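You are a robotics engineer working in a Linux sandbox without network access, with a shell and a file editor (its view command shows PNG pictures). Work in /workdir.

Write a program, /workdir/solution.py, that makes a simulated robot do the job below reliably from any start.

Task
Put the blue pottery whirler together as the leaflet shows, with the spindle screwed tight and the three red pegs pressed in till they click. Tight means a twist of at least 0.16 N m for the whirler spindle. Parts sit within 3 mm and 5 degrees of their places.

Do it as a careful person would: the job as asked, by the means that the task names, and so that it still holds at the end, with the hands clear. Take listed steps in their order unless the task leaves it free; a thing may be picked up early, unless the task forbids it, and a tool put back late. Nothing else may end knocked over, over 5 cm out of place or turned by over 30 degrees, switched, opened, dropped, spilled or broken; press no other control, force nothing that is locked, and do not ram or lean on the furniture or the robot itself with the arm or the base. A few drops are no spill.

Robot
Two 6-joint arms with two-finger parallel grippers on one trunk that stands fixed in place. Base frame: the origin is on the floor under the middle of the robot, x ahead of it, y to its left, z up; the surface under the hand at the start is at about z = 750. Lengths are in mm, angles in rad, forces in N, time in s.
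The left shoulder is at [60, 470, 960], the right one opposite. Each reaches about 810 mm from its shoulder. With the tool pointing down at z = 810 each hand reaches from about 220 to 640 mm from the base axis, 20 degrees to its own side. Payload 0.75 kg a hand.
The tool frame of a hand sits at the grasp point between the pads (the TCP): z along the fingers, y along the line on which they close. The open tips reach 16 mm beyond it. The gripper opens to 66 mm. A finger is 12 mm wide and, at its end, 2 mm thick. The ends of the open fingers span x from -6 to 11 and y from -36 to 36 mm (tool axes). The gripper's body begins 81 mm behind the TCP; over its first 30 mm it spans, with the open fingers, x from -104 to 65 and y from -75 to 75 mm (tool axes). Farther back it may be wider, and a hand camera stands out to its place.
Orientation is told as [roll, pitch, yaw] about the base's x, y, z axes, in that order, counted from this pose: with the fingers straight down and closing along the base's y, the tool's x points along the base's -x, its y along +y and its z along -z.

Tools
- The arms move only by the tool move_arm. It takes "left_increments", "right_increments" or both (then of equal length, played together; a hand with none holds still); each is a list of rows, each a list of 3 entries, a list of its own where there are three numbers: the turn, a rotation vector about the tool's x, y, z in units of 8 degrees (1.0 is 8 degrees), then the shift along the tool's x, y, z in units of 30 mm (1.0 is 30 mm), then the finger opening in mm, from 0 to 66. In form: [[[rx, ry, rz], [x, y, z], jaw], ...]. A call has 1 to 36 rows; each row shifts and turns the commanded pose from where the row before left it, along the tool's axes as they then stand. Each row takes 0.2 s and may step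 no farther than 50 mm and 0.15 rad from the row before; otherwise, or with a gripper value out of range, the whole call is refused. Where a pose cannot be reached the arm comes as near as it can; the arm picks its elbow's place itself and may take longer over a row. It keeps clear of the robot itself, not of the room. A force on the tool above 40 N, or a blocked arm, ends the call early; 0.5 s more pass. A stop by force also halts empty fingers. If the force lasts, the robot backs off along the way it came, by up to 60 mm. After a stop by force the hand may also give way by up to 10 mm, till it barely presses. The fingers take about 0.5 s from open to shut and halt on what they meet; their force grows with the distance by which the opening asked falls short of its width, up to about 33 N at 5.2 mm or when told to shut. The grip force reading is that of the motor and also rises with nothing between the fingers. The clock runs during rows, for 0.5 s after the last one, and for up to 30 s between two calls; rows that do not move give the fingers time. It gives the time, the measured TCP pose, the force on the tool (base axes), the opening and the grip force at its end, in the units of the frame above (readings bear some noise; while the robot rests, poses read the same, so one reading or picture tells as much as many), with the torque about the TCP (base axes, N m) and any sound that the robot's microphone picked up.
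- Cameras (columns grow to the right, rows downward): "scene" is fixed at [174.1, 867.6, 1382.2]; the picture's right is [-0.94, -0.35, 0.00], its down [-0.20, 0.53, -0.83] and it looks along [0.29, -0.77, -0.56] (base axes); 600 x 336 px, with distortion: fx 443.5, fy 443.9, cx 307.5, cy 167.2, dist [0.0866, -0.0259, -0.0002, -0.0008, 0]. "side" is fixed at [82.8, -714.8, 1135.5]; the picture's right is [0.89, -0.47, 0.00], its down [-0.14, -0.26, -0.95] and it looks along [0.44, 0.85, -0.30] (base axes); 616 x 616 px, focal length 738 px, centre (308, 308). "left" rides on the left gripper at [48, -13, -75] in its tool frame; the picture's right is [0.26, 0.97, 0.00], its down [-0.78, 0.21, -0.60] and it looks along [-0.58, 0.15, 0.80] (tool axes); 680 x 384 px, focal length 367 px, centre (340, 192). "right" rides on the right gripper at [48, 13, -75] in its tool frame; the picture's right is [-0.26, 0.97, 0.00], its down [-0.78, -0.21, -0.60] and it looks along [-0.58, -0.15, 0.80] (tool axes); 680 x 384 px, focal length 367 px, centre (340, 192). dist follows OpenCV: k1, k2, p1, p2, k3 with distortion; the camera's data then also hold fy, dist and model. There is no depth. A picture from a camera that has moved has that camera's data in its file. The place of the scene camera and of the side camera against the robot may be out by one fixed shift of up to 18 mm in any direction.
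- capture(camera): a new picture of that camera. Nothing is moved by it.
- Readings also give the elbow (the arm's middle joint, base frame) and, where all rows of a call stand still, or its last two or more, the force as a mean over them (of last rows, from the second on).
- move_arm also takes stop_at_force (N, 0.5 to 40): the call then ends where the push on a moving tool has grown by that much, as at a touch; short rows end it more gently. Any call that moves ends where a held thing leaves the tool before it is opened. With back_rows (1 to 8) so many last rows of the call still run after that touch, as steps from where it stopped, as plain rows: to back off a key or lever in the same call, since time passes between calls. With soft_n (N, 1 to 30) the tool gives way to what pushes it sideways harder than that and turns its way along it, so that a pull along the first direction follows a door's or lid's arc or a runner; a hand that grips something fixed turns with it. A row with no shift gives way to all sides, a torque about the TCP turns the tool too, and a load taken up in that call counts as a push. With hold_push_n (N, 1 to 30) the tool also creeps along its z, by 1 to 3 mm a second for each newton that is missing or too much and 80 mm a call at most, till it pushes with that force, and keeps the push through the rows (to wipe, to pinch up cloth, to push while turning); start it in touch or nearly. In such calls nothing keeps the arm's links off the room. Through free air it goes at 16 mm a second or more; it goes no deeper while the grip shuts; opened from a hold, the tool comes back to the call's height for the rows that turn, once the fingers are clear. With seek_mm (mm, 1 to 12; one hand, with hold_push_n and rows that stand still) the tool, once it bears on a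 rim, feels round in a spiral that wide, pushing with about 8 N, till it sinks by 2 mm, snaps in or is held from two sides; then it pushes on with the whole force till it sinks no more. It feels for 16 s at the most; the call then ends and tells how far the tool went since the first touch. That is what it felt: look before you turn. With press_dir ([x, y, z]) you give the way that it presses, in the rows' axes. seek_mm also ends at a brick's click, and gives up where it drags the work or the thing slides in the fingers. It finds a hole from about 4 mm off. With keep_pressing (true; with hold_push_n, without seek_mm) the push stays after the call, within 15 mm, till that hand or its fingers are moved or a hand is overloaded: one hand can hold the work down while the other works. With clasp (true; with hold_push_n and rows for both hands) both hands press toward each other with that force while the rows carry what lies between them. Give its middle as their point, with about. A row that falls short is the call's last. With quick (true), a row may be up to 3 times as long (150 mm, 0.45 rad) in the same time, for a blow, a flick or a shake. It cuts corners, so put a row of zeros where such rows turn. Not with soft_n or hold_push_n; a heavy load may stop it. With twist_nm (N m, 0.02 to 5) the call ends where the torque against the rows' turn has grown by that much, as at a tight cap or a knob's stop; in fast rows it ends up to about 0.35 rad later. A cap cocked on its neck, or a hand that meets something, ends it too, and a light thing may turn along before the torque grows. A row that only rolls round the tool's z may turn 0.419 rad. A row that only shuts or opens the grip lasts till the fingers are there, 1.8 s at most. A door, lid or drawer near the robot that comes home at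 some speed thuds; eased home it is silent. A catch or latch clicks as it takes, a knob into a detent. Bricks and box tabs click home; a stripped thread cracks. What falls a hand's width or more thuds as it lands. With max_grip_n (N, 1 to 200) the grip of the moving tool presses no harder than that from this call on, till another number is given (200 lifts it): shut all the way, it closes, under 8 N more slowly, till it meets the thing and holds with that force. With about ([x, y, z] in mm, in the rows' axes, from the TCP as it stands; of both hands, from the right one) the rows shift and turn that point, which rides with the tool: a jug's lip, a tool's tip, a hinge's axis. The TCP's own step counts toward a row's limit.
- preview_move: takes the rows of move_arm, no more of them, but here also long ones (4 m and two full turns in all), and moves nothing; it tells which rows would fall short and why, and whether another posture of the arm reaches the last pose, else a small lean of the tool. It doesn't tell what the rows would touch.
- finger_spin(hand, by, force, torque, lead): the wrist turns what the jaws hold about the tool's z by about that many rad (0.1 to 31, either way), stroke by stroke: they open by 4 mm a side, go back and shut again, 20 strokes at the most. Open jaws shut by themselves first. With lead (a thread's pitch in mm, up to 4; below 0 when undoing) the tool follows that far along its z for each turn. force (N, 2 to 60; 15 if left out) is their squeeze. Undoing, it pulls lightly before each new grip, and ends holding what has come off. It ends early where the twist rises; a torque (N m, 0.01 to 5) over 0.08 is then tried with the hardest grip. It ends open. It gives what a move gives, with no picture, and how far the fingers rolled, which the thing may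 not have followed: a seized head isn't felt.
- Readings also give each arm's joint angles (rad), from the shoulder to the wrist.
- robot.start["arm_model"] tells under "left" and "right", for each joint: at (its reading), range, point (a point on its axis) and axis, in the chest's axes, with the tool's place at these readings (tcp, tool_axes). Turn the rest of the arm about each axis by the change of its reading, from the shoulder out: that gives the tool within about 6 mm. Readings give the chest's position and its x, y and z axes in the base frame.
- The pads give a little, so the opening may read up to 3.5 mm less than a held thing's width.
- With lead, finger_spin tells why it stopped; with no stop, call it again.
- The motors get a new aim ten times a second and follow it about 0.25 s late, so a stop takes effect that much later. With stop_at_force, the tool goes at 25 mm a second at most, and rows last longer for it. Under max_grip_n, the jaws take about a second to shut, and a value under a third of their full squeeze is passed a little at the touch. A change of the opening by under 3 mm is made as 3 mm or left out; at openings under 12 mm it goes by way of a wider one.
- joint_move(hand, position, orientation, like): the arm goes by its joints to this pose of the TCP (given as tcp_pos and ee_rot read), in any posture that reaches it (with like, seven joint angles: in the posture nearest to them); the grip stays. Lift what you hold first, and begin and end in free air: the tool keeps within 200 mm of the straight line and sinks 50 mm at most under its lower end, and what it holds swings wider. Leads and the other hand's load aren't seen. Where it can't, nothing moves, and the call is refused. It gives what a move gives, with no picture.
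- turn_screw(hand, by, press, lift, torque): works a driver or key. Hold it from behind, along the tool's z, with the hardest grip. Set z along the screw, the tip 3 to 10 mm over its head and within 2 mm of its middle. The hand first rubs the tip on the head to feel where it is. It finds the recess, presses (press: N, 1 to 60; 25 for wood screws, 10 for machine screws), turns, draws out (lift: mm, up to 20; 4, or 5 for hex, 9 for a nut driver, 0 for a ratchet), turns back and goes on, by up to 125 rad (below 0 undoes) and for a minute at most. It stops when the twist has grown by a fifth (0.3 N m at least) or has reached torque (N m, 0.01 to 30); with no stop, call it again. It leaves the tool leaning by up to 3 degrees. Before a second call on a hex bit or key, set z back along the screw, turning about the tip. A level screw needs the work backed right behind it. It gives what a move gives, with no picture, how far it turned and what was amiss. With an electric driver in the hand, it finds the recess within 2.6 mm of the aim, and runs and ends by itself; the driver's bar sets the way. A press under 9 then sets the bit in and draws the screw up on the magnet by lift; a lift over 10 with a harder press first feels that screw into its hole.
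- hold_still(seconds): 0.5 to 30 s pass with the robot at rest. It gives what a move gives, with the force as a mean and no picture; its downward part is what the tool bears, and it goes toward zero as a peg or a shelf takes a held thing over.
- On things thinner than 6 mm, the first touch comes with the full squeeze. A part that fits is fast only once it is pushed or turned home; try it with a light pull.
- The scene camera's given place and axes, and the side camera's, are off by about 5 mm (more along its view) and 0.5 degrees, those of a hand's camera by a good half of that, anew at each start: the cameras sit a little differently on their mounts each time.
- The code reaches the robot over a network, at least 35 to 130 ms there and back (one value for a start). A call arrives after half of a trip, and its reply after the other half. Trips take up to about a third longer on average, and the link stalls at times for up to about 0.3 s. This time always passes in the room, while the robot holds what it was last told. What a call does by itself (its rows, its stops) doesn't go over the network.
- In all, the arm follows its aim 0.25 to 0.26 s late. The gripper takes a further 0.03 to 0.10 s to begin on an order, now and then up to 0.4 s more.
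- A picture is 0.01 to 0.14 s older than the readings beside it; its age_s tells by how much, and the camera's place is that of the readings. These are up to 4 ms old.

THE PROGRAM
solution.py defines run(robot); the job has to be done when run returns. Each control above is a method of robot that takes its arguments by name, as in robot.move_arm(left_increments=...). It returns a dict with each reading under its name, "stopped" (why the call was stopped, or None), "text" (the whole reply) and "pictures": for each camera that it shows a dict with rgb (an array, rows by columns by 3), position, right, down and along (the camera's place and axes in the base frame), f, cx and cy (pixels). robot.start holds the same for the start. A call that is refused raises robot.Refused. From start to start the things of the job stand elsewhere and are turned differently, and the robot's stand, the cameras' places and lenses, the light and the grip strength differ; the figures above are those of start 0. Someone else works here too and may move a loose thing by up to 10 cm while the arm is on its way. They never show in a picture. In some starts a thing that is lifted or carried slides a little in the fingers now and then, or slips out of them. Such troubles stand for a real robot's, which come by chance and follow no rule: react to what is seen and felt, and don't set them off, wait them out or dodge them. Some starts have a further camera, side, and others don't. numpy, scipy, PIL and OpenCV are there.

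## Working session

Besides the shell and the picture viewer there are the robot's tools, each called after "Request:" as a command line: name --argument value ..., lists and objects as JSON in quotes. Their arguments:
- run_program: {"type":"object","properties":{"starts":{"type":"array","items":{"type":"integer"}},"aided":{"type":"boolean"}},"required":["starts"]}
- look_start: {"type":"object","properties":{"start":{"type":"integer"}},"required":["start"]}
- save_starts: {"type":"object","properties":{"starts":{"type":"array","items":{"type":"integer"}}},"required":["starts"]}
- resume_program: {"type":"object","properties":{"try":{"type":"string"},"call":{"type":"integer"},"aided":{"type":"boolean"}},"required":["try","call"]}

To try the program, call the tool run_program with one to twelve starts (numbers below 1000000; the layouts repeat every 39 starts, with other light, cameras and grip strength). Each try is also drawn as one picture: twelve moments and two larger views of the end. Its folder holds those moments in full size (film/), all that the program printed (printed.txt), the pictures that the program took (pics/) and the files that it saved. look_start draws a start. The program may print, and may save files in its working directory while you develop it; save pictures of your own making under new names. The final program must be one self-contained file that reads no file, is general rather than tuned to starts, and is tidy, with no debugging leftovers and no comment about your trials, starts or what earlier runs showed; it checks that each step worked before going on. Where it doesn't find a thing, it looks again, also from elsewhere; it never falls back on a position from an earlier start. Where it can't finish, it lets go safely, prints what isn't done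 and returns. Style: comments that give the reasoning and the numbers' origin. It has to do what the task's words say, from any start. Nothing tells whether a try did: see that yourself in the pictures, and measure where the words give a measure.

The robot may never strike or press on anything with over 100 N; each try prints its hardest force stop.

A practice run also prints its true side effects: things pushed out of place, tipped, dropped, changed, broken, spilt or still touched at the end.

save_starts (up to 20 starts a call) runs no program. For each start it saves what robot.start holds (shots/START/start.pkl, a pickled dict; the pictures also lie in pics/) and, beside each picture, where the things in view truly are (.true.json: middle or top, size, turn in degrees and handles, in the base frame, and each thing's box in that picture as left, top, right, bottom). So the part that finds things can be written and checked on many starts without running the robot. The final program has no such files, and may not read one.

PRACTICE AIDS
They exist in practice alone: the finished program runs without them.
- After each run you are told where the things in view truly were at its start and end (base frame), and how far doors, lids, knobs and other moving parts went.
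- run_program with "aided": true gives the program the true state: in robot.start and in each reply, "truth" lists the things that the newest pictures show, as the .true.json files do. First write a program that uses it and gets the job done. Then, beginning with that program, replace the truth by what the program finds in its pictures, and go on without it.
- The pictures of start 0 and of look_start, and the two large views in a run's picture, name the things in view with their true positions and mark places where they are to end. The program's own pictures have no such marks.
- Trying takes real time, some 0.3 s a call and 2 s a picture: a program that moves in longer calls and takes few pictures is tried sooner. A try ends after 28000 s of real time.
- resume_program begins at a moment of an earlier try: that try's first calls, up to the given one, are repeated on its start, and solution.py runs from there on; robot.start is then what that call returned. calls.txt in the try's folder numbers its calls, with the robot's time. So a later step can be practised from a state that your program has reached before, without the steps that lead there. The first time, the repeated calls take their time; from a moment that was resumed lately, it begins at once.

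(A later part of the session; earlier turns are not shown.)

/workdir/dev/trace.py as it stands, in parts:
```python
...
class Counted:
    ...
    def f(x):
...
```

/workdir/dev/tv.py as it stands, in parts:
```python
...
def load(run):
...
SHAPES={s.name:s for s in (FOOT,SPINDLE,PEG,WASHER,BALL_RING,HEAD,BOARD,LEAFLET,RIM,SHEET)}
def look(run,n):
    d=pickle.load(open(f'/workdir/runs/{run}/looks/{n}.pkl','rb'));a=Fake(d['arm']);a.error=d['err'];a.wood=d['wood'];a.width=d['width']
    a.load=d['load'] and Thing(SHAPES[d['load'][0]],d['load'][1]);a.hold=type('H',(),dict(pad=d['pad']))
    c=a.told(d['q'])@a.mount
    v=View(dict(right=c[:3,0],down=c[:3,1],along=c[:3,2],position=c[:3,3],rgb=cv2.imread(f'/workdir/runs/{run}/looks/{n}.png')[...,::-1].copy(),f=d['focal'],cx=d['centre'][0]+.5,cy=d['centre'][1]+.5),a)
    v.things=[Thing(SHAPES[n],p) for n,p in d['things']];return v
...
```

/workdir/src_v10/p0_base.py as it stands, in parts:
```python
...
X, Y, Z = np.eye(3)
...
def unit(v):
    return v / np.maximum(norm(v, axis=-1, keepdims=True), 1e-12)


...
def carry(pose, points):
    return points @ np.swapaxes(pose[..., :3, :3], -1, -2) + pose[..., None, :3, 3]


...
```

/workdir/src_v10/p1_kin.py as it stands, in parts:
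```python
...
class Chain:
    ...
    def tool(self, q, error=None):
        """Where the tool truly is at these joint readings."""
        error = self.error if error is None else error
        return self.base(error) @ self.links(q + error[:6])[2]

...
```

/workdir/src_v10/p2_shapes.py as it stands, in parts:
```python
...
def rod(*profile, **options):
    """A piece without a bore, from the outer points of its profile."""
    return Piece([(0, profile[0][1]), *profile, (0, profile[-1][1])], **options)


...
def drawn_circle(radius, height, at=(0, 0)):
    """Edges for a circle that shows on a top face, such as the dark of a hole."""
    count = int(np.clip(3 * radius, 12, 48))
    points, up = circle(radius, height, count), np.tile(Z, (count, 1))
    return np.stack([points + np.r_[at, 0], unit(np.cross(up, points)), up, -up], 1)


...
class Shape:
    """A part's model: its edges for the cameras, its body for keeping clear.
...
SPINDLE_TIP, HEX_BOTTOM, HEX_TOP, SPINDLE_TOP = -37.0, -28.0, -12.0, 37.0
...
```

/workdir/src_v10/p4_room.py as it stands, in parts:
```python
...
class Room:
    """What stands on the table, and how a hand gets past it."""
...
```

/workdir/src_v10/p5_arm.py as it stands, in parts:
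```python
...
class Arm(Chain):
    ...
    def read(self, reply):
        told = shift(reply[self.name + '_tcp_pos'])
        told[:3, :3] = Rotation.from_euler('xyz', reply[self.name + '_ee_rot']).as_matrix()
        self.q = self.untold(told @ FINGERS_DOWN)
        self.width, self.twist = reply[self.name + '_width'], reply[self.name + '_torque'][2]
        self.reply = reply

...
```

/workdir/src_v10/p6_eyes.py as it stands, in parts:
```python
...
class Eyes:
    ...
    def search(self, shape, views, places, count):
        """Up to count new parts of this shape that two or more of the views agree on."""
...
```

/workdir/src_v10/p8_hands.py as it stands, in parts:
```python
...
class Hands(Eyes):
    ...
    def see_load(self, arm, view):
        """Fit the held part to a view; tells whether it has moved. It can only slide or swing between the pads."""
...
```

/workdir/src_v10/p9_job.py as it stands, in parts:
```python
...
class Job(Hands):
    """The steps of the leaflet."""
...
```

View /workdir/v.png

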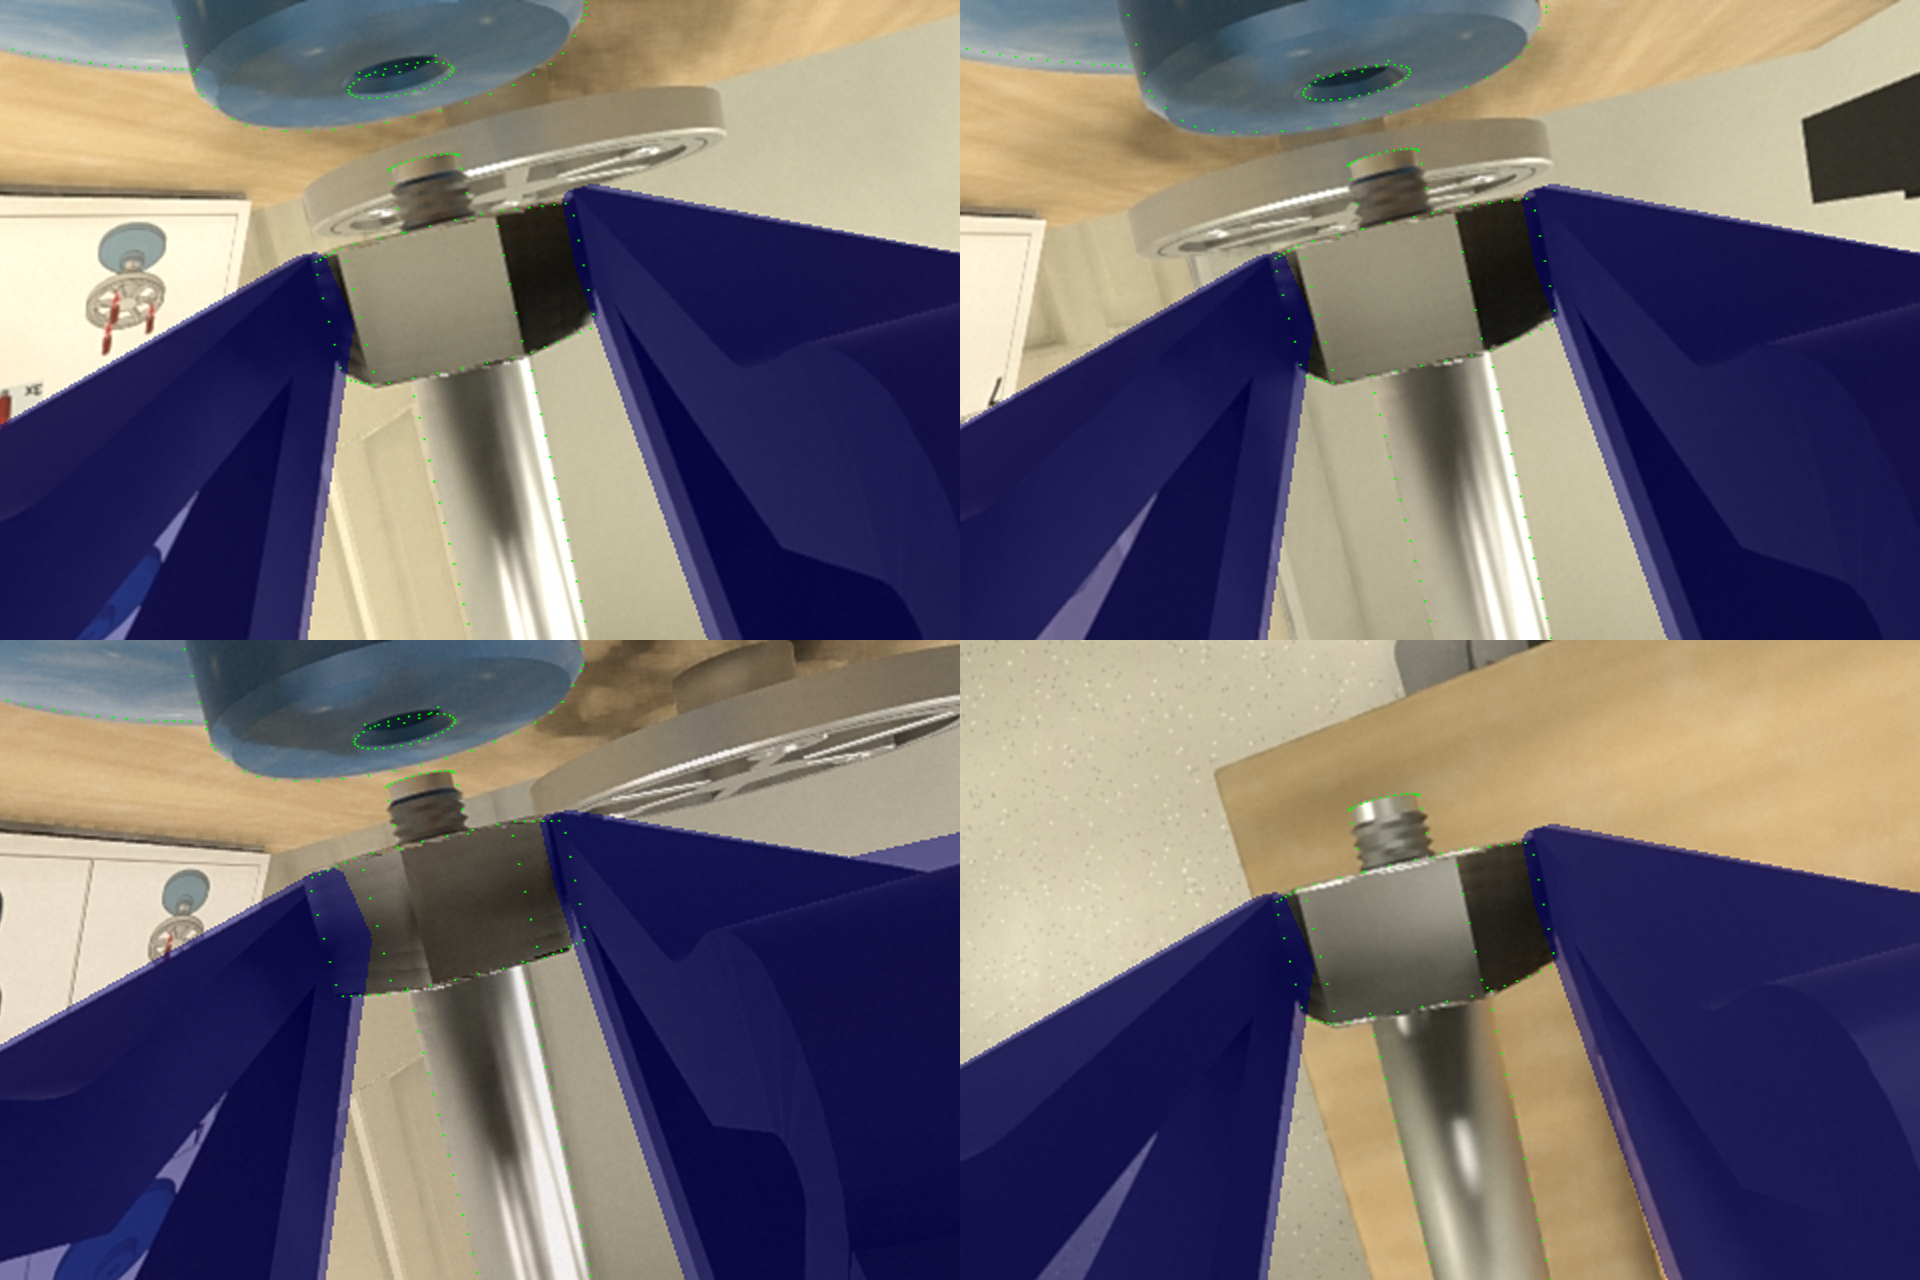

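```bash
cd /workdir && cat > dev/ins2.py <<'EOF'
import glob,re,sys,collections
import numpy as np
R=collections.defaultdict(list)
for d in sorted(glob.glob('/workdir/runs/0[3-9]*')):
    try: T=open(d+'/trace.txt').read().split('\n')
    except: continue
    hold=None
    for l in T:
        m=re.search(r'plan <(\w+).*?> \S+ (\w+) H\((w\d+) jaw\d+ (h\S+) (tilt\S+) (c\S+)\)',l)
        if m: hold=(m[3],m[4],m[5]) if m[1]=='spindle' else None;c=m[6]
        m=re.search(r'load <spindle \[(.*?)\] z\[(.*?)\]',l)
        if m: z=m[2]
        m=re.search(r'group \[(.*?)\] (\S+) (\S+)',l)
        if m and hold: g=(float(m[2]),float(m[3]))
        m=re.search(r'inserted 2.00 \[(.*?)\]',l)
        if m: R[hold].append((g,float(m[1].split()[2]),z,c))
for k,v in sorted(R.items(),key=lambda kv:(kv[0][:2],int(kv[0][2][4:]))):
    print(*k,v[-1][3],'z',v[0][2],'n',len(v),'foot m,v',np.mean([x[0] for x in v],0).round(2),'depth',np.round([x[1] for x in v],1))
EOF
python3 dev/ins2.py; grep -n "blind" src_v*/p7* | cut -c1-200; ls -d src_v*
```

```text
w16 h14 tilt66 c0.2 z -0.91  0.01 -0.41 n 2 foot m,v [0. 0.] depth [-2.3 -2.3]
w16 h24 tilt-50 c0.4 z  0.77 -0.   -0.64 n 1 foot m,v [0.95 0.26] depth [-2.]
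w16 h24 tilt-46 c0.4 z  0.72 -0.   -0.69 n 5 foot m,v [0.96 0.34] depth [-0.8 -0.5 -1.1 -0.6 -6.2]
w16 h24 tilt-42 c0.4 z  0.63  0.02 -0.78 n 4 foot m,v [0.96 0.33] depth [ 3.3 -2.2 -1.7 -3.1]
w16 h4 tilt-66 c0.6 z  0.91  0.   -0.41 n 15 foot m,v [0.69 0.05] depth [-0.3 -0.7 -1.  -1.5 -1.8 -1.7 -1.4 -1.4 -1.  -1.3 -1.2 -1.6 -1.3 -1.6
 -1.4]
w16 h4 tilt-60 c0.0 z  0.86  0.01 -0.51 n 7 foot m,v [0.93 0.18] depth [-1.6 -1.4 -1.1 -2.  -1.5 -1.6 -1.7]
w16 h4 tilt-55 c0.0 z  0.83  0.01 -0.56 n 10 foot m,v [0.95 0.22] depth [-1.9 -1.3 -1.9  2.8 -1.6 -2.2 -2.4 -1.7 -1.7 -1.9]
w16 h4 tilt-50 c0.0 z  0.78 -0.01 -0.63 n 19 foot m,v [0.95 0.26] depth [-1.9 -0.8 -1.5 -2.2 -2.8 -1.1 -2.6 -5.4 -2.2 -4.7 -2.1 -2.5 -1.5 -1.8
 -1.8 -1.6 -1.9 -2.1 -4.8]
w16 h4 tilt-46 c0.0 z  0.72 -0.   -0.69 n 6 foot m,v [0.95 0.27] depth [-2.6 -4.5 -1.5 -1.9 -2.3 -2.4]
w16 h4 tilt46 c0.9 z -0.76 -0.   -0.65 n 3 foot m,v [0.79 0.08] depth [-2.4 -1.9 -2.6]
w16 h4 tilt50 c0.0 z -0.72  0.01 -0.7  n 1 foot m,v [0.89 0.14] depth [-2.]
w16 h4 tilt55 c0.0 z -0.83  0.   -0.56 n 4 foot m,v [0.18 0.01] depth [-2.  -2.4 -2.6 -2.1]
w16 h4 tilt60 c0.0 z -0.85  0.   -0.53 n 2 foot m,v [0. 0.] depth [-2.2 -2. ]
w16 h4 tilt66 c0.0 z -0.9  -0.   -0.44 n 14 foot m,v [0. 0.] depth [-2.4 -2.1 -2.4 -2.5 -1.8 -1.6 -1.9 -2.4 -1.9 -2.4 -2.4 -2.1 -2.2 -1.9]
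w35 h-20 tilt-60 c1.0 z  0.87  0.   -0.49 n 1 foot m,v [0.9  0.19] depth [-2.5]
w35 h-20 tilt66 c1.0 z -0.89  0.01 -0.46 n 17 foot m,v [0.69 0.43] depth [-0.8 -0.6 -0.5 -1.  -0.3 -0.2 -0.3 -0.2 -0.5 -0.2 -0.7 -0.7 -0.5 -0.2
 -0.8 -0.7 -1.1]
src_v10/p7_plan.py:33:def pin_holds(thickness, gap, depth, heights, cost=0.0, blind=0.0):
src_v10/p7_plan.py:36:    lay them down elsewhere. blind is the cost of those at which the camera hangs too low to see the foot."""
src_v10/p7_plan.py:41:                 cost + 0.02 * abs(height - heights[0]) + blind * (50 < tilt < 70))
src_v10/p7_plan.py:56:    SPINDLE: [hold for hold in pin_holds(16, 8, 4.5, [4, 14, 24], blind=0.6) + pin_holds(34.6, 6, 5, [-20], 1.0)
src_v8/p7_plan.py:33:def pin_holds(thickness, gap, depth, heights, cost=0.0, blind=0.0):
src_v8/p7_plan.py:36:    lay them down elsewhere. blind is the cost of those at which the camera hangs too low to see the foot."""
src_v8/p7_plan.py:41:                 cost + 0.02 * abs(height - heights[0]) + blind * (50 < tilt < 70))
src_v8/p7_plan.py:56:    SPINDLE: [hold for hold in pin_holds(16, 8, 4.5, [4, 14, 24], blind=0.6) + pin_holds(34.6, 6, 5, [-20], 1.0)
src_v9/p7_plan.py:33:def pin_holds(thickness, gap, depth, heights, cost=0.0, blind=0.0):
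src_v9/p7_plan.py:36:    lay them down elsewhere. blind is the cost of those at which the camera hangs too low to see the foot."""
src_v9/p7_plan.py:41:                 cost + 0.02 * abs(height - heights[0]) + blind * (50 < tilt < 70))
src_v9/p7_plan.py:56:    SPINDLE: [hold for hold in pin_holds(16, 8, 4.5, [4, 14, 24], blind=0.6) + pin_holds(34.6, 6, 5, [-20], 1.0)
src_v1
src_v10
src_v2
src_v3
src_v3b
src_v4
src_v5
src_v6
src_v7
src_v8
src_v9
```

```bash
cd /workdir && cat > dev/ins3.py <<'EOF'
# redo the spindle's load fits; how deep would it have been judged to be in?
exec(open('/workdir/dev/tv.py').read())
import re,os
if len(sys.argv)>2: exec(open(sys.argv[2]).read())
got=[]
def TRACE(*a): got.append(a)
out=[]
runs=sorted(glob.glob('/workdir/runs/0[3-9]*'))
for d in runs[int(sys.argv[1])::2]:
    run=d.split('/')[-1]
    try: T=open(d+'/trace.txt').read().split('\n')
    except: continue
    hold=None;p=None
    for l in T:
        m=re.search(r'plan <(\w+).*?> \S+ (\w+) H\((w\d+) jaw\d+ (h\S+) (tilt\S+) (c\S+)\)',l)
        if m: hold=(m[3],m[4],m[5]) if m[1]=='spindle' else None
        if ' gripped ' in l: p=None;moved=[]
        m=re.search(r'#(\d+) .*load <spindle.*?> P\[(.*?)\]z\[(.*?)\]',l)
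        if m and hold and os.path.exists(f'{d}/looks/{m[1]}.pkl'):
            v=look(run,int(m[1]));e=Job.__new__(Job);e.room=Room(v.things)
            if p is not None: v.arm.load.pose=p
            try: moved.append(int(e.see_load(v.arm,v)))
            except Trouble: moved.append(9)
            p=got[-1][2];f=got[-1][3]
            old=np.array(m[2].split(),float)+SPINDLE_TIP*unit(np.array(m[3].split(),float))
            change=v.tool[:3,:3]@(carry(p,SPINDLE_TIP*Z[None])[0]-old)
        m=re.search(r'inserted 2.00 \[(.*?)\]',l)
        if m and p is not None:
            z=float(m[1].split()[2]);print(run[:3]+'_'+run.split('start')[1],*hold,f'{z:.1f} {z+change[2]:.1f} side {norm(change[:2]):.1f} m{f.match:.2f}',*moved)
EOF
cat > dev/ins3.sh <<'EOF'
export OMP_NUM_THREADS=1
python3 dev/ins3.py 0 $2 > /tmp/i0 & python3 dev/ins3.py 1 $2 > /tmp/i1; wait; cat /tmp/i0 /tmp/i1 | sort > /tmp/ins_$1
python3 - <<E
import collections,numpy as np
R=collections.defaultdict(list)
for l in open('/tmp/ins_$1'):
    w=l.split();R[tuple(w[1:4])].append((float(w[5]),float(w[7]),float(w[8][1:]),'1' in w[10:],'9' in w[9:]))
for k,v in sorted(R.items(),key=lambda kv:(kv[0][:2],int(kv[0][2][4:]))):
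    v=np.array(v);print(*k,'m',v[:,2].mean().round(2),'moved',int(v[:,3].sum()),'bad',int(v[:,4].sum()),'side',v[:,1].max(),'depth',*v[:,0])
E
EOF
time bash dev/ins3.sh old
cat > /tmp/var1.py <<'EOF'
SPINDLE=Shape('spindle',SPINDLE.pieces,'grey',SPINDLE.marks,[drawn_circle(6.5,SPINDLE_TOP)],SPINDLE.rests,SPINDLE.headings);SHAPES['spindle']=SPINDLE
EOF
bash dev/ins3.sh v1 /tmp/var1.py
```

```text
w16 h14 tilt66 m 0.84 moved 0 bad 0 side 0.2 depth -2.3 -2.3
w16 h24 tilt-50 m 0.89 moved 0 bad 0 side 0.1 depth -2.0
w16 h24 tilt-46 m 0.81 moved 3 bad 0 side 0.2 depth -0.5 -0.8 -1.1 -0.6 -6.2
w16 h24 tilt-42 m 0.73 moved 1 bad 0 side 0.2 depth -2.2 3.3 -1.7 -3.1
w16 h4 tilt-66 m 0.83 moved 0 bad 0 side 0.9 depth -0.3 -0.7 -1.0 -1.5 -1.8 -1.7 -1.4 -1.5 -1.0 -1.3 -1.2 -1.6 -1.3 -1.6 -1.4
w16 h4 tilt-60 m 0.82 moved 0 bad 0 side 0.2 depth -1.6 -1.4 -1.1 -2.0 -1.5 -1.6 -1.7
w16 h4 tilt-55 m 0.79 moved 0 bad 0 side 0.4 depth -2.0 -1.6 -1.9 -1.6 3.1 -2.2 -2.4 -1.7 -1.7 -1.9
w16 h4 tilt-50 m 0.75 moved 0 bad 0 side 0.6 depth -1.9 -1.0 -1.5 -2.2 -2.1 -1.1 -2.6 -5.4 -2.2 -4.7 -2.1 -2.5 -1.5 -1.7 -1.8 -1.6 -1.9 -2.1 -4.8
w16 h4 tilt-46 m 0.8 moved 0 bad 0 side 0.2 depth -2.4 -4.5 -1.5 -1.9 -2.3 -2.4
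w16 h4 tilt46 m 0.79 moved 0 bad 0 side 0.1 depth -2.4 -1.9 -2.6
w16 h4 tilt50 m 0.74 moved 0 bad 0 side 0.2 depth -2.0
w16 h4 tilt55 m 0.76 moved 0 bad 0 side 0.1 depth -2.0 -2.4 -2.6 -2.1
w16 h4 tilt60 m 0.86 moved 0 bad 0 side 0.1 depth -2.2 -2.0
w16 h4 tilt66 m 0.83 moved 0 bad 0 side 0.2 depth -2.4 -2.1 -2.4 -2.5 -1.7 -1.6 -1.9 -2.4 -1.9 -2.4 -2.4 -2.1 -2.2 -1.9
w35 h-20 tilt-60 m 0.76 moved 0 bad 0 side 0.1 depth -2.5
w35 h-20 tilt66 m 0.76 moved 0 bad 0 side 0.4 depth -0.5 -0.6 -0.8 -1.0 0.0 -0.2 -0.3 -0.3 -0.2 -0.5 -0.7 -0.7 -0.2 -0.5 -0.7 -0.8 -1.1
w16 h14 tilt66 m 0.83 moved 0 bad 0 side 0.4 depth -2.4 -2.3
w16 h24 tilt-50 m 0.71 moved 0 bad 0 side 0.3 depth -4.7
w16 h24 tilt-46 m 0.74 moved 3 bad 0 side 1.0 depth -2.5 -2.8 -3.6 -1.4 -4.2
w16 h24 tilt-42 m 0.67 moved 1 bad 0 side 1.3 depth -3.8 -5.5 -3.2 -2.5
w16 h4 tilt-66 m 0.72 moved 3 bad 0 side 1.6 depth -0.3 -0.6 -2.2 -2.7 -2.6 -2.0 -1.8 8.2 -1.3 -2.4 -1.3 -1.6 -1.9 -2.7 -2.1
w16 h4 tilt-60 m 0.68 moved 0 bad 0 side 0.6 depth -1.7 -1.4 -1.1 -3.5 -3.2 -2.0 -2.9
w16 h4 tilt-55 m 0.66 moved 0 bad 0 side 1.0 depth -1.9 -1.0 -2.0 -3.4 2.9 -3.8 -3.7 -3.3 -1.4 -3.5
w16 h4 tilt-50 m 0.63 moved 0 bad 0 side 1.1 depth -4.0 -3.6 -3.4 -3.5 -3.9 -3.3 -3.7 -3.5 -1.7 -2.2 -2.0 -1.9 -2.7 -1.7 -3.3 -3.4 -3.4 -3.6 -2.6
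w16 h4 tilt-46 m 0.68 moved 0 bad 0 side 3.9 depth -2.1 -1.6 -3.2 -2.0 -2.4 -4.1
w16 h4 tilt46 m 0.81 moved 0 bad 0 side 0.4 depth -2.4 -1.9 -2.6
w16 h4 tilt50 m 0.74 moved 0 bad 0 side 0.3 depth -2.0
w16 h4 tilt55 m 0.77 moved 0 bad 0 side 0.3 depth -2.0 -2.5 -2.6 -2.1
w16 h4 tilt60 m 0.84 moved 0 bad 0 side 0.1 depth -2.2 -2.0
w16 h4 tilt66 m 0.82 moved 0 bad 0 side 0.4 depth -2.4 -2.1 -2.4 -2.5 -1.8 -1.6 -1.9 -2.4 -1.8 -2.4 -2.4 -2.1 -2.2 -1.7
w35 h-20 tilt-60 m 0.74 moved 0 bad 0 side 0.1 depth -2.8
w35 h-20 tilt66 m 0.74 moved 0 bad 0 side 0.5 depth -0.5 -0.6 -0.8 -1.1 0.0 -0.0 -0.3 -0.3 -0.2 -0.5 -0.7 -0.7 -0.3 -0.5 -0.8 -0.8 -1.1
real	0m57.952s
user	1m45.649s
sys	0m4.568s
```

```bash
cd /workdir && cat > /tmp/var2.py <<'EOF'
SPINDLE=Shape('spindle',[SPINDLE.pieces[0],rod((8, HEX_TOP - 0.5), (8, 35), (6, SPINDLE_TOP)),SPINDLE.pieces[2]],'grey',SPINDLE.marks,[drawn_circle(6,SPINDLE_TOP)],SPINDLE.rests,SPINDLE.headings);SHAPES['spindle']=SPINDLE
EOF
cat > /tmp/var3.py <<'EOF'
SPINDLE=Shape('spindle',[SPINDLE.pieces[0],rod((8, HEX_TOP - 0.5), (8, 35.5), (6, SPINDLE_TOP)),SPINDLE.pieces[2]],'grey',SPINDLE.marks,[drawn_circle(6,SPINDLE_TOP)],SPINDLE.rests,SPINDLE.headings);SHAPES['spindle']=SPINDLE
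EOF
bash dev/ins3.sh v2 /tmp/var2.py; echo;bash dev/ins3.sh v3 /tmp/var3.py
```

```text
w16 h14 tilt66 m 0.86 moved 0 bad 0 side 0.6 depth -2.3 -2.2
w16 h24 tilt-50 m 0.87 moved 0 bad 0 side 0.2 depth -1.3
w16 h24 tilt-46 m 0.84 moved 4 bad 0 side 0.9 depth -0.9 -0.6 -0.8 1.2 -1.4
w16 h24 tilt-42 m 0.81 moved 1 bad 0 side 1.1 depth -0.9 0.0 -0.8 -0.7
w16 h4 tilt-66 m 0.83 moved 0 bad 0 side 0.7 depth 0.3 -0.3 -0.4 -0.5 -1.2 -0.7 -0.8 -0.7 -0.2 -0.4 -0.3 -0.9 -0.7 -1.0 -0.6
w16 h4 tilt-60 m 0.84 moved 0 bad 0 side 0.5 depth -0.9 -1.0 -0.5 -1.2 -0.9 -1.0 -1.1
w16 h4 tilt-55 m 0.8 moved 0 bad 0 side 0.5 depth -1.3 -0.8 -1.3 -0.9 3.6 -1.2 -1.5 -1.2 -0.9 -1.2
w16 h4 tilt-50 m 0.8 moved 0 bad 0 side 3.7 depth -1.2 -0.2 -1.0 -1.3 -1.6 -0.6 -1.6 -1.2 -0.9 0.3 -1.2 -1.1 -0.8 -1.2 -1.3 -0.9 -1.4 -1.2 0.1
w16 h4 tilt-46 m 0.88 moved 0 bad 0 side 0.9 depth -1.3 -0.8 -0.9 -1.2 -1.4 -1.6
w16 h4 tilt46 m 0.82 moved 0 bad 0 side 0.4 depth -2.3 -1.7 -2.6
w16 h4 tilt50 m 0.68 moved 0 bad 0 side 0.9 depth -2.0
w16 h4 tilt55 m 0.78 moved 0 bad 0 side 0.3 depth -2.0 -2.4 -2.6 -2.0
w16 h4 tilt60 m 0.84 moved 0 bad 0 side 0.3 depth -2.1 -1.9
w16 h4 tilt66 m 0.8 moved 0 bad 0 side 0.7 depth -2.3 -2.1 -2.5 -2.5 -1.7 -1.4 -1.8 -2.3 -2.0 -2.3 -2.3 -2.0 -1.7 -1.9
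w35 h-20 tilt-60 m 0.76 moved 0 bad 0 side 0.0 depth -2.6
w35 h-20 tilt66 m 0.74 moved 0 bad 0 side 2.8 depth -0.5 -0.6 -1.1 -1.0 -0.1 -0.2 -0.2 -0.3 -0.2 -0.5 -0.6 -0.7 -0.3 -0.5 -0.7 -0.8 -1.0

w16 h14 tilt66 m 0.82 moved 0 bad 0 side 0.6 depth -2.2 -2.2
w16 h24 tilt-50 m 0.83 moved 0 bad 0 side 0.1 depth -2.1
w16 h24 tilt-46 m 0.82 moved 4 bad 0 side 0.6 depth -1.6 -1.4 -1.2 -0.1 -1.5
w16 h24 tilt-42 m 0.79 moved 1 bad 0 side 1.0 depth -1.6 -0.3 -1.6 -1.5
w16 h4 tilt-66 m 0.76 moved 0 bad 0 side 0.6 depth -0.0 -0.5 -0.7 -0.9 -1.3 -0.9 -0.4 -1.4 -0.2 -0.6 -0.3 -1.0 -0.8 -1.0 -0.7
w16 h4 tilt-60 m 0.76 moved 0 bad 0 side 0.4 depth -1.2 -1.2 -0.9 -2.1 -1.1 -1.5 -1.6
w16 h4 tilt-55 m 0.72 moved 0 bad 0 side 0.5 depth -2.0 -1.5 -1.9 -1.6 2.5 -2.1 -2.2 -2.1 -1.8 -2.0
w16 h4 tilt-50 m 0.74 moved 1 bad 0 side 3.8 depth -1.9 -1.0 -1.8 -2.1 -2.5 -1.3 -2.3 -2.0 -1.7 -0.6 -2.0 -2.0 -1.7 -1.9 -2.1 -1.7 -2.3 -2.1 -0.9
w16 h4 tilt-46 m 0.79 moved 0 bad 0 side 0.9 depth -2.1 -1.5 -1.7 -1.9 -2.4 -2.5
w16 h4 tilt46 m 0.8 moved 0 bad 0 side 0.4 depth -2.3 -1.7 -2.6
w16 h4 tilt50 m 0.73 moved 0 bad 0 side 0.1 depth -2.0
w16 h4 tilt55 m 0.75 moved 0 bad 0 side 0.3 depth -2.0 -2.4 -2.6 -2.0
w16 h4 tilt60 m 0.83 moved 0 bad 0 side 0.3 depth -2.1 -1.9
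w16 h4 tilt66 m 0.8 moved 0 bad 0 side 0.8 depth -2.3 -2.1 -2.5 -2.5 -1.7 -1.4 -1.8 -2.3 -2.0 -2.3 -2.3 -2.0 -2.1 -1.9
w35 h-20 tilt-60 m 0.76 moved 0 bad 0 side 0.2 depth -2.8
w35 h-20 tilt66 m 0.76 moved 0 bad 0 side 0.6 depth -0.5 -0.6 -0.7 -1.0 -0.1 -0.2 -0.3 -0.3 -0.2 -0.5 -0.7 -0.7 -0.3 -0.5 -0.7 -0.8 -1.1
```

```bash
cd /workdir && cat > /tmp/var2.py <<'EOF'
SPINDLE=Shape('spindle',[SPINDLE.pieces[0],rod((8, HEX_TOP - 0.5), (8, 36), (6, 38)),SPINDLE.pieces[2]],'grey',SPINDLE.marks,[drawn_circle(6,38)],SPINDLE.rests,SPINDLE.headings);SHAPES['spindle']=SPINDLE
EOF
cat > /tmp/var3.py <<'EOF'
SPINDLE=Shape('spindle',[SPINDLE.pieces[0],rod((8, HEX_TOP - 0.5), (8, 36.4), (6, 38.4)),SPINDLE.pieces[2]],'grey',SPINDLE.marks,[drawn_circle(6,38.4)],SPINDLE.rests,SPINDLE.headings);SHAPES['spindle']=SPINDLE
EOF
bash dev/ins3.sh v4 /tmp/var2.py; echo;bash dev/ins3.sh v5 /tmp/var3.py; grep -h -A12 '"whirler spindle"' shots/1/pics/*scene.true.json | tr -d ' \n' | cut -c1-400
```

```text
w16 h14 tilt66 m 0.88 moved 1 bad 0 side 1.0 depth -2.1 -2.1
w16 h24 tilt-50 m 0.87 moved 0 bad 0 side 0.1 depth -2.3
w16 h24 tilt-46 m 0.83 moved 4 bad 0 side 0.8 depth -1.8 -1.3 -1.9 0.1 -2.5
w16 h24 tilt-42 m 0.84 moved 1 bad 0 side 1.0 depth -1.7 -2.2 -1.6 -1.8
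w16 h4 tilt-66 m 0.84 moved 0 bad 0 side 0.9 depth -0.9 -1.4 -1.5 -1.8 -2.3 -1.8 -1.9 -1.9 -1.1 -1.5 -1.5 -2.0 -1.8 -2.1 -1.9
w16 h4 tilt-60 m 0.83 moved 0 bad 0 side 0.5 depth -1.9 -2.0 -1.6 -2.3 -2.0 -2.4 -2.1
w16 h4 tilt-55 m 0.8 moved 0 bad 0 side 0.4 depth -2.3 -2.0 -2.4 -2.0 2.5 -2.3 -2.6 -2.2 -1.9 -2.3
w16 h4 tilt-50 m 0.81 moved 0 bad 0 side 3.5 depth -2.1 -1.2 -2.0 -2.4 -2.6 -1.6 -2.7 -2.1 -2.0 -0.8 -2.3 -2.1 -1.8 -2.2 -2.2 -2.1 -2.4 -2.4 -1.1
w16 h4 tilt-46 m 0.88 moved 0 bad 0 side 0.7 depth -2.3 -1.9 -1.9 -2.0 -2.6 -2.3
w16 h4 tilt46 m 0.77 moved 0 bad 0 side 2.0 depth -3.1 -2.6 -1.4
w16 h4 tilt50 m 0.61 moved 0 bad 0 side 2.7 depth -2.8
w16 h4 tilt55 m 0.74 moved 0 bad 0 side 1.8 depth -1.6 -3.1 -2.2 -2.6
w16 h4 tilt60 m 0.78 moved 0 bad 0 side 1.3 depth -2.6 -1.7
w16 h4 tilt66 m 0.86 moved 0 bad 0 side 0.5 depth -2.5 -2.0 -2.4 -2.6 -1.7 -1.7 -1.8 -2.3 -2.0 -2.3 -2.4 -1.9 -2.1 -1.9
w35 h-20 tilt-60 m 0.77 moved 0 bad 0 side 0.0 depth -2.6
w35 h-20 tilt66 m 0.76 moved 3 bad 0 side 4.7 depth -0.6 -0.7 -1.2 -1.8 0.0 -0.2 -0.4 -0.4 -0.3 -0.5 -0.7 -0.8 -0.4 -0.6 -1.5 -0.9 -1.2

w16 h14 tilt66 m 0.9 moved 1 bad 0 side 0.5 depth -2.3 -2.2
w16 h24 tilt-50 m 0.87 moved 0 bad 0 side 0.4 depth -3.5
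w16 h24 tilt-46 m 0.82 moved 3 bad 0 side 0.5 depth -2.3 -2.1 -2.3 -0.5 -2.0
w16 h24 tilt-42 m 0.85 moved 1 bad 0 side 1.1 depth -2.3 -2.3 -2.2 -1.8
w16 h4 tilt-66 m 0.85 moved 0 bad 0 side 1.0 depth -1.3 -1.9 -2.1 -2.2 -2.7 -2.2 -2.3 -2.3 -1.5 -2.0 -1.9 -2.5 -2.2 -2.5 -2.4
w16 h4 tilt-60 m 0.84 moved 0 bad 0 side 0.7 depth -2.2 -2.3 -1.9 -2.7 -2.5 -2.8 -2.5
w16 h4 tilt-55 m 0.81 moved 0 bad 0 side 0.6 depth -2.7 -2.4 -2.7 -2.4 2.0 -2.7 -3.0 -2.7 -2.4 -2.6
w16 h4 tilt-50 m 0.82 moved 0 bad 0 side 3.4 depth -2.5 -1.6 -2.4 -2.8 -3.0 -2.0 -3.1 -2.5 -2.4 -1.2 -2.7 -2.5 -2.0 -2.6 -2.7 -2.5 -2.8 -2.8 -1.5
w16 h4 tilt-46 m 0.88 moved 0 bad 0 side 0.7 depth -2.7 -2.3 -2.3 -2.4 -3.0 -2.7
w16 h4 tilt46 m 0.79 moved 0 bad 0 side 2.6 depth -3.4 -1.6 -1.8
w16 h4 tilt50 m 0.65 moved 0 bad 0 side 3.2 depth -3.2
w16 h4 tilt55 m 0.76 moved 0 bad 0 side 2.0 depth -1.8 -2.3 -2.5 -2.9
w16 h4 tilt60 m 0.88 moved 0 bad 0 side 0.3 depth -2.1 -1.9
w16 h4 tilt66 m 0.88 moved 1 bad 0 side 0.8 depth -2.4 -2.1 -2.4 -2.6 -1.8 -1.9 -1.9 -2.4 -2.1 -2.5 -2.4 -2.0 -2.2 -2.0
w35 h-20 tilt-60 m 0.74 moved 0 bad 0 side 0.1 depth -2.5
w35 h-20 tilt66 m 0.75 moved 0 bad 0 side 1.9 depth -0.6 -0.7 -0.9 -1.1 -0.2 -0.1 -0.3 -0.4 -0.3 -0.6 -0.8 -0.8 -0.9 -0.6 -0.6 -0.9 -1.2
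{"time_s":0.0,"things":[{"name":"bearingwasher","centre":[449.0,-305.0,779.0],"size":[38.0,38.0,7.0],"yaw":96.0,"tilt":0,"foot_top_z":[776.0,783.0],"box":[259,243,277,262]},{"name":"ballring","centre":[524.0,-297.0,780.0],"size":[38.0,38.0,8.0],"yaw":96.0,"tilt":0,"foot_top_z":[776.0,784.0],"box":[290,260,307,279]},{"name":"bearingwasher","centre":[598.0,-289.0,779.0],"size":[38.0,38.0,7.0],"yaw":
```

```bash
cd /workdir && python3 - <<'EOF'
import glob,json
s=set()
for f in glob.glob('shots/*/pics/*.true.json'):
    for t in json.load(open(f))['things']:
        if 'spindle' in t['name']: s.add(tuple(t['size']))
print(s)
EOF
awk '$8>1.2' /tmp/ins_v4; echo; grep -E "^(037_16|058_367|034_10|034_6|042_36|065_417)" /tmp/ins_v4
```

```text
{(35.0, 30.0, 74.0)}
032_40 w16 h4 tilt46 -2.4 -3.1 side 2.0 m0.76 0 0
033_0 w35 h-20 tilt66 -0.8 -1.2 side 2.6 m0.79 1 0
033_0 w35 h-20 tilt66 -1.1 -1.8 side 4.7 m0.75 1 0 1 0 0 0 0 0
034_6 w16 h4 tilt-50 -0.8 -1.2 side 3.5 m0.75 1 0
037_18 w16 h4 tilt55 -2.0 -1.6 side 1.6 m0.76 0 0
040_28 w16 h4 tilt50 -2.0 -2.8 side 2.7 m0.61 1 0
041_33 w16 h4 tilt60 -2.2 -2.6 side 1.3 m0.74 0 0
043_118 w16 h4 tilt46 -1.9 -2.6 side 1.9 m0.80 0 0
052_222 w16 h4 tilt46 -2.6 -1.4 side 2.0 m0.74 0 0
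059_349 w16 h4 tilt55 -2.5 -3.1 side 1.8 m0.73 0 0
060_390 w35 h-20 tilt66 -0.7 -1.5 side 3.4 m0.75 1 0 0 0 0 0 0 0
062_408 w16 h4 tilt55 -2.6 -2.2 side 1.3 m0.76 0 0
062_409 w16 h4 tilt55 -2.1 -2.6 side 1.7 m0.70 0 0

034_10 w16 h4 tilt-55 -1.6 -2.0 side 0.2 m0.74 0 0 0 0
034_10 w16 h4 tilt-55 2.8 2.5 side 0.4 m0.78 0 0
034_6 w16 h4 tilt-50 -0.8 -1.2 side 3.5 m0.75 1 0
034_6 w16 h4 tilt-50 -1.5 -2.0 side 0.1 m0.77 1 0 0 0
037_16 w16 h24 tilt-46 -0.5 -1.8 side 0.3 m0.88 0 0 1 0
037_16 w16 h24 tilt-46 -0.8 -1.3 side 0.8 m0.86 0 0
037_16 w16 h24 tilt-46 -1.1 -1.9 side 0.4 m0.95 0 0 1 0 0 0 0 0
042_36 w16 h4 tilt-50 -4.7 -0.8 side 0.3 m0.87 0 0
058_367 w16 h24 tilt-46 -0.6 0.1 side 0.1 m0.64 0 1
058_367 w16 h24 tilt-46 -6.2 -2.5 side 0.7 m0.82 0 1 1 0
065_417 w16 h4 tilt-50 -4.8 -1.1 side 0.3 m0.81 0 0
```

```bash
cd /workdir && for v in "6.1 35.0" "6.1 35.3" "6.17 35.1"; do set -- $v; cat > /tmp/var2.py <<EOF
SPINDLE=Shape('spindle',[SPINDLE.pieces[0],rod((8, HEX_TOP - 0.5), (8, $2), ($1, 37)),SPINDLE.pieces[2]],'grey',SPINDLE.marks,[drawn_circle($1,37)],SPINDLE.rests,SPINDLE.headings);SHAPES['spindle']=SPINDLE
EOF
echo $v; bash dev/ins3.sh w$1_$2 /tmp/var2.py | grep -v "w35\|h14"; done
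```

```text
6.1 35.0
w16 h24 tilt-50 m 0.87 moved 0 bad 0 side 0.2 depth -1.4
w16 h24 tilt-46 m 0.84 moved 4 bad 0 side 0.8 depth -1.3 -1.0 -1.0 1.1 -1.6
w16 h24 tilt-42 m 0.84 moved 1 bad 0 side 1.0 depth -1.3 -1.8 -0.9 -0.9
w16 h4 tilt-66 m 0.84 moved 0 bad 0 side 0.7 depth 0.2 -0.6 -0.8 -0.8 -1.4 -1.1 -1.0 -1.0 -0.3 -0.8 -0.8 -1.2 -0.9 -1.2 -0.9
w16 h4 tilt-60 m 0.85 moved 0 bad 0 side 0.5 depth -1.1 -1.2 -0.8 -1.5 -1.3 -1.4 -1.3
w16 h4 tilt-55 m 0.81 moved 0 bad 0 side 0.4 depth -1.6 -0.9 -1.5 -1.3 3.4 -1.6 -1.9 -1.4 -1.1 -1.5
w16 h4 tilt-50 m 0.81 moved 0 bad 0 side 3.7 depth -1.4 -0.5 -1.1 -1.6 -1.8 -0.9 -1.9 -1.5 -1.3 -0.1 -1.6 -1.5 -1.0 -1.4 -1.5 -1.2 -1.6 -1.5 -0.4
w16 h4 tilt-46 m 0.88 moved 0 bad 0 side 0.9 depth -1.6 -1.1 -1.2 -1.5 -2.0 -1.8
w16 h4 tilt46 m 0.82 moved 0 bad 0 side 0.4 depth -2.3 -1.8 -2.6
w16 h4 tilt50 m 0.68 moved 0 bad 0 side 1.5 depth -1.9
w16 h4 tilt55 m 0.77 moved 0 bad 0 side 0.3 depth -2.0 -2.4 -2.6 -2.0
w16 h4 tilt60 m 0.84 moved 0 bad 0 side 0.5 depth -2.1 -1.9
w16 h4 tilt66 m 0.8 moved 0 bad 0 side 0.6 depth -2.4 -2.1 -2.6 -2.5 -1.7 -1.4 -1.8 -2.4 -2.0 -2.3 -2.4 -2.0 -2.1 -1.9
6.1 35.3
w16 h24 tilt-50 m 0.87 moved 0 bad 0 side 0.1 depth -2.0
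w16 h24 tilt-46 m 0.84 moved 4 bad 0 side 0.9 depth -0.7 -1.2 -1.5 0.5 -1.4
w16 h24 tilt-42 m 0.83 moved 1 bad 0 side 1.0 depth -1.6 -2.3 -1.4 -1.4
w16 h4 tilt-66 m 0.83 moved 0 bad 0 side 0.6 depth -0.2 -0.8 -1.0 -1.1 -1.5 -1.1 -1.2 -1.3 -0.5 -0.8 -1.0 -1.3 -1.1 -1.3 -1.0
w16 h4 tilt-60 m 0.84 moved 0 bad 0 side 0.5 depth -1.3 -1.3 -0.9 -1.9 -1.5 -1.7 -1.5
w16 h4 tilt-55 m 0.79 moved 0 bad 0 side 0.3 depth -2.0 -1.3 -1.8 -1.6 2.8 -1.8 -2.1 -1.9 -1.6 -1.9
w16 h4 tilt-50 m 0.81 moved 0 bad 0 side 3.9 depth -1.9 -0.9 -1.7 -2.0 -2.3 -1.3 -2.2 -1.8 -1.6 -0.5 -1.8 -2.0 -1.3 -1.9 -1.9 -1.5 -2.2 -2.0 -1.0
w16 h4 tilt-46 m 0.89 moved 0 bad 0 side 1.0 depth -2.0 -1.4 -1.5 -1.8 -2.4 -2.3
w16 h4 tilt46 m 0.8 moved 0 bad 0 side 0.5 depth -2.3 -1.8 -2.6
w16 h4 tilt50 m 0.74 moved 0 bad 0 side 0.2 depth -2.0
w16 h4 tilt55 m 0.76 moved 0 bad 0 side 0.3 depth -2.0 -2.4 -2.5 -2.0
w16 h4 tilt60 m 0.84 moved 0 bad 0 side 0.5 depth -2.1 -1.9
w16 h4 tilt66 m 0.81 moved 0 bad 0 side 0.6 depth -2.4 -2.1 -2.4 -2.5 -1.7 -1.4 -1.8 -2.4 -2.0 -2.3 -2.4 -2.0 -2.1 -1.9
6.17 35.1
w16 h24 tilt-50 m 0.87 moved 0 bad 0 side 0.2 depth -1.8
w16 h24 tilt-46 m 0.84 moved 4 bad 0 side 1.0 depth -1.6 -1.1 -1.7 0.7 -2.1
w16 h24 tilt-42 m 0.84 moved 1 bad 0 side 1.1 depth -1.8 -2.1 -1.2 -1.2
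w16 h4 tilt-66 m 0.84 moved 0 bad 0 side 0.7 depth -0.4 -0.7 -1.0 -1.1 -1.6 -1.1 -1.1 -1.2 -0.6 -1.0 -0.9 -1.5 -1.3 -1.4 -1.1
w16 h4 tilt-60 m 0.86 moved 0 bad 0 side 0.5 depth -1.3 -1.4 -1.0 -1.8 -1.7 -1.8 -1.6
w16 h4 tilt-55 m 0.81 moved 0 bad 0 side 0.6 depth -1.8 -1.4 -1.7 -1.8 3.1 -2.0 -2.2 -1.6 -1.3 -1.8
w16 h4 tilt-50 m 0.81 moved 0 bad 0 side 3.8 depth -1.6 -0.9 -1.4 -1.8 -2.1 -1.1 -2.3 -1.7 -1.7 -0.4 -1.9 -1.8 -1.2 -1.7 -1.7 -1.6 -1.9 -1.8 -0.7
w16 h4 tilt-46 m 0.88 moved 0 bad 0 side 0.9 depth -1.9 -1.4 -1.5 -1.7 -2.3 -2.2
w16 h4 tilt46 m 0.8 moved 0 bad 0 side 0.5 depth -2.3 -1.9 -2.6
w16 h4 tilt50 m 0.67 moved 0 bad 0 side 1.0 depth -2.0
w16 h4 tilt55 m 0.76 moved 0 bad 0 side 0.4 depth -2.0 -2.4 -2.6 -2.0
w16 h4 tilt60 m 0.86 moved 0 bad 0 side 0.4 depth -2.1 -1.9
w16 h4 tilt66 m 0.81 moved 0 bad 0 side 0.3 depth -2.4 -2.1 -2.4 -2.5 -1.7 -1.4 -1.8 -2.4 -2.0 -2.3 -2.4 -2.0 -2.1 -1.9
```

```bash
cd /workdir && for v in "6.1 35.0 8.1" "6.15 35.0 8.15"; do set -- $v; cat > /tmp/var2.py <<EOF
SPINDLE=Shape('spindle',[SPINDLE.pieces[0],rod(($3, HEX_TOP - 0.5), ($3, $2), ($1, 37)),SPINDLE.pieces[2]],'grey',SPINDLE.marks,[drawn_circle($1,37)],SPINDLE.rests,SPINDLE.headings);SHAPES['spindle']=SPINDLE
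EOF
echo $v; bash dev/ins3.sh w$1_$2_$3 /tmp/var2.py ; done
```

```text
6.1 35.0 8.1
w16 h14 tilt66 m 0.86 moved 0 bad 0 side 0.4 depth -2.3 -2.2
w16 h24 tilt-50 m 0.87 moved 0 bad 0 side 0.1 depth -2.3
w16 h24 tilt-46 m 0.85 moved 4 bad 2 side 0.9 depth -1.9 -1.3 -2.3 0.6 -2.4
w16 h24 tilt-42 m 0.81 moved 1 bad 0 side 1.2 depth -2.1 -2.3 -1.7 -1.6
w16 h4 tilt-66 m 0.83 moved 0 bad 0 side 0.6 depth -0.4 -0.9 -1.2 -1.4 -1.8 -1.1 -1.4 -1.3 -0.8 -1.0 -0.9 -1.4 -1.2 -1.5 -1.1
w16 h4 tilt-60 m 0.84 moved 0 bad 0 side 0.6 depth -1.4 -1.6 -1.0 -1.9 -1.4 -1.7 -1.5
w16 h4 tilt-55 m 0.79 moved 0 bad 0 side 0.7 depth -1.9 -1.4 -2.0 -1.8 2.9 -2.0 -2.3 -1.9 -1.5 -1.9
w16 h4 tilt-50 m 0.81 moved 0 bad 0 side 3.6 depth -1.9 -1.0 -1.8 -2.2 -2.4 -1.4 -2.4 -1.9 -1.7 -0.6 -1.9 -2.1 -1.5 -2.0 -2.0 -1.8 -2.1 -2.0 -0.9
w16 h4 tilt-46 m 0.89 moved 0 bad 0 side 0.9 depth -2.1 -1.6 -1.7 -2.0 -2.2 -2.1
w16 h4 tilt46 m 0.78 moved 0 bad 0 side 0.5 depth -2.3 -1.8 -2.6
w16 h4 tilt50 m 0.66 moved 0 bad 0 side 1.0 depth -2.0
w16 h4 tilt55 m 0.76 moved 0 bad 0 side 0.3 depth -2.0 -2.4 -2.6 -2.0
w16 h4 tilt60 m 0.82 moved 0 bad 0 side 0.4 depth -2.1 -1.8
w16 h4 tilt66 m 0.79 moved 0 bad 0 side 0.7 depth -2.4 -2.1 -2.5 -2.5 -1.7 -1.4 -1.8 -2.3 -2.1 -2.3 -2.3 -2.0 -2.1 -1.9
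w35 h-20 tilt-60 m 0.78 moved 0 bad 0 side 0.3 depth -3.3
w35 h-20 tilt66 m 0.73 moved 0 bad 0 side 0.6 depth -0.6 -0.6 -0.7 -1.0 -0.1 -0.2 -0.3 -0.3 -0.2 -0.5 -0.7 -0.7 -0.4 -0.5 -0.7 -0.8 -1.0
6.15 35.0 8.15
w16 h14 tilt66 m 0.82 moved 0 bad 0 side 0.4 depth -2.3 -2.2
w16 h24 tilt-50 m 0.87 moved 0 bad 0 side 0.1 depth -2.8
w16 h24 tilt-46 m 0.89 moved 2 bad 2 side 1.1 depth -2.1 -1.7 -2.4 -3.3 -3.0
w16 h24 tilt-42 m 0.83 moved 1 bad 0 side 1.2 depth -2.5 -2.9 -1.9 -2.4
w16 h4 tilt-66 m 0.81 moved 1 bad 0 side 7.2 depth -0.4 -1.2 -1.4 -1.6 -2.0 -1.4 -1.7 -2.6 -1.0 -1.3 -1.5 -1.7 -1.5 -1.8 -1.4
w16 h4 tilt-60 m 0.83 moved 0 bad 0 side 0.7 depth -1.9 -2.0 -1.3 -2.1 -1.7 -2.0 -1.9
w16 h4 tilt-55 m 0.8 moved 0 bad 0 side 0.6 depth -2.2 -1.7 -2.3 -2.2 2.6 -2.4 -2.7 -2.2 -1.8 -2.4
w16 h4 tilt-50 m 0.81 moved 0 bad 0 side 2.0 depth -2.3 -1.6 -2.1 -2.5 -2.8 -1.6 -2.8 -2.3 -2.1 -1.0 -2.3 -2.3 -1.8 -2.4 -2.3 -1.9 -2.6 -2.4 -1.2
w16 h4 tilt-46 m 0.88 moved 0 bad 0 side 0.9 depth -2.4 -1.9 -2.1 -2.4 -2.6 -2.8
w16 h4 tilt46 m 0.77 moved 0 bad 0 side 0.5 depth -2.3 -1.8 -2.6
w16 h4 tilt50 m 0.68 moved 0 bad 0 side 1.0 depth -2.0
w16 h4 tilt55 m 0.76 moved 0 bad 0 side 0.4 depth -2.0 -2.4 -2.6 -2.0
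w16 h4 tilt60 m 0.82 moved 0 bad 0 side 0.3 depth -2.1 -1.8
w16 h4 tilt66 m 0.8 moved 0 bad 0 side 0.6 depth -2.4 -2.1 -2.3 -2.5 -1.7 -1.4 -1.9 -2.3 -2.0 -2.3 -2.4 -2.0 -2.1 -1.8
w35 h-20 tilt-60 m 0.78 moved 0 bad 0 side 0.2 depth -3.2
w35 h-20 tilt66 m 0.71 moved 0 bad 0 side 0.6 depth -0.5 -0.6 -0.7 -1.0 -0.1 -0.2 -0.3 -0.3 -0.2 -0.5 -0.7 -0.7 -0.3 -0.5 -0.7 -0.8 -1.1
```

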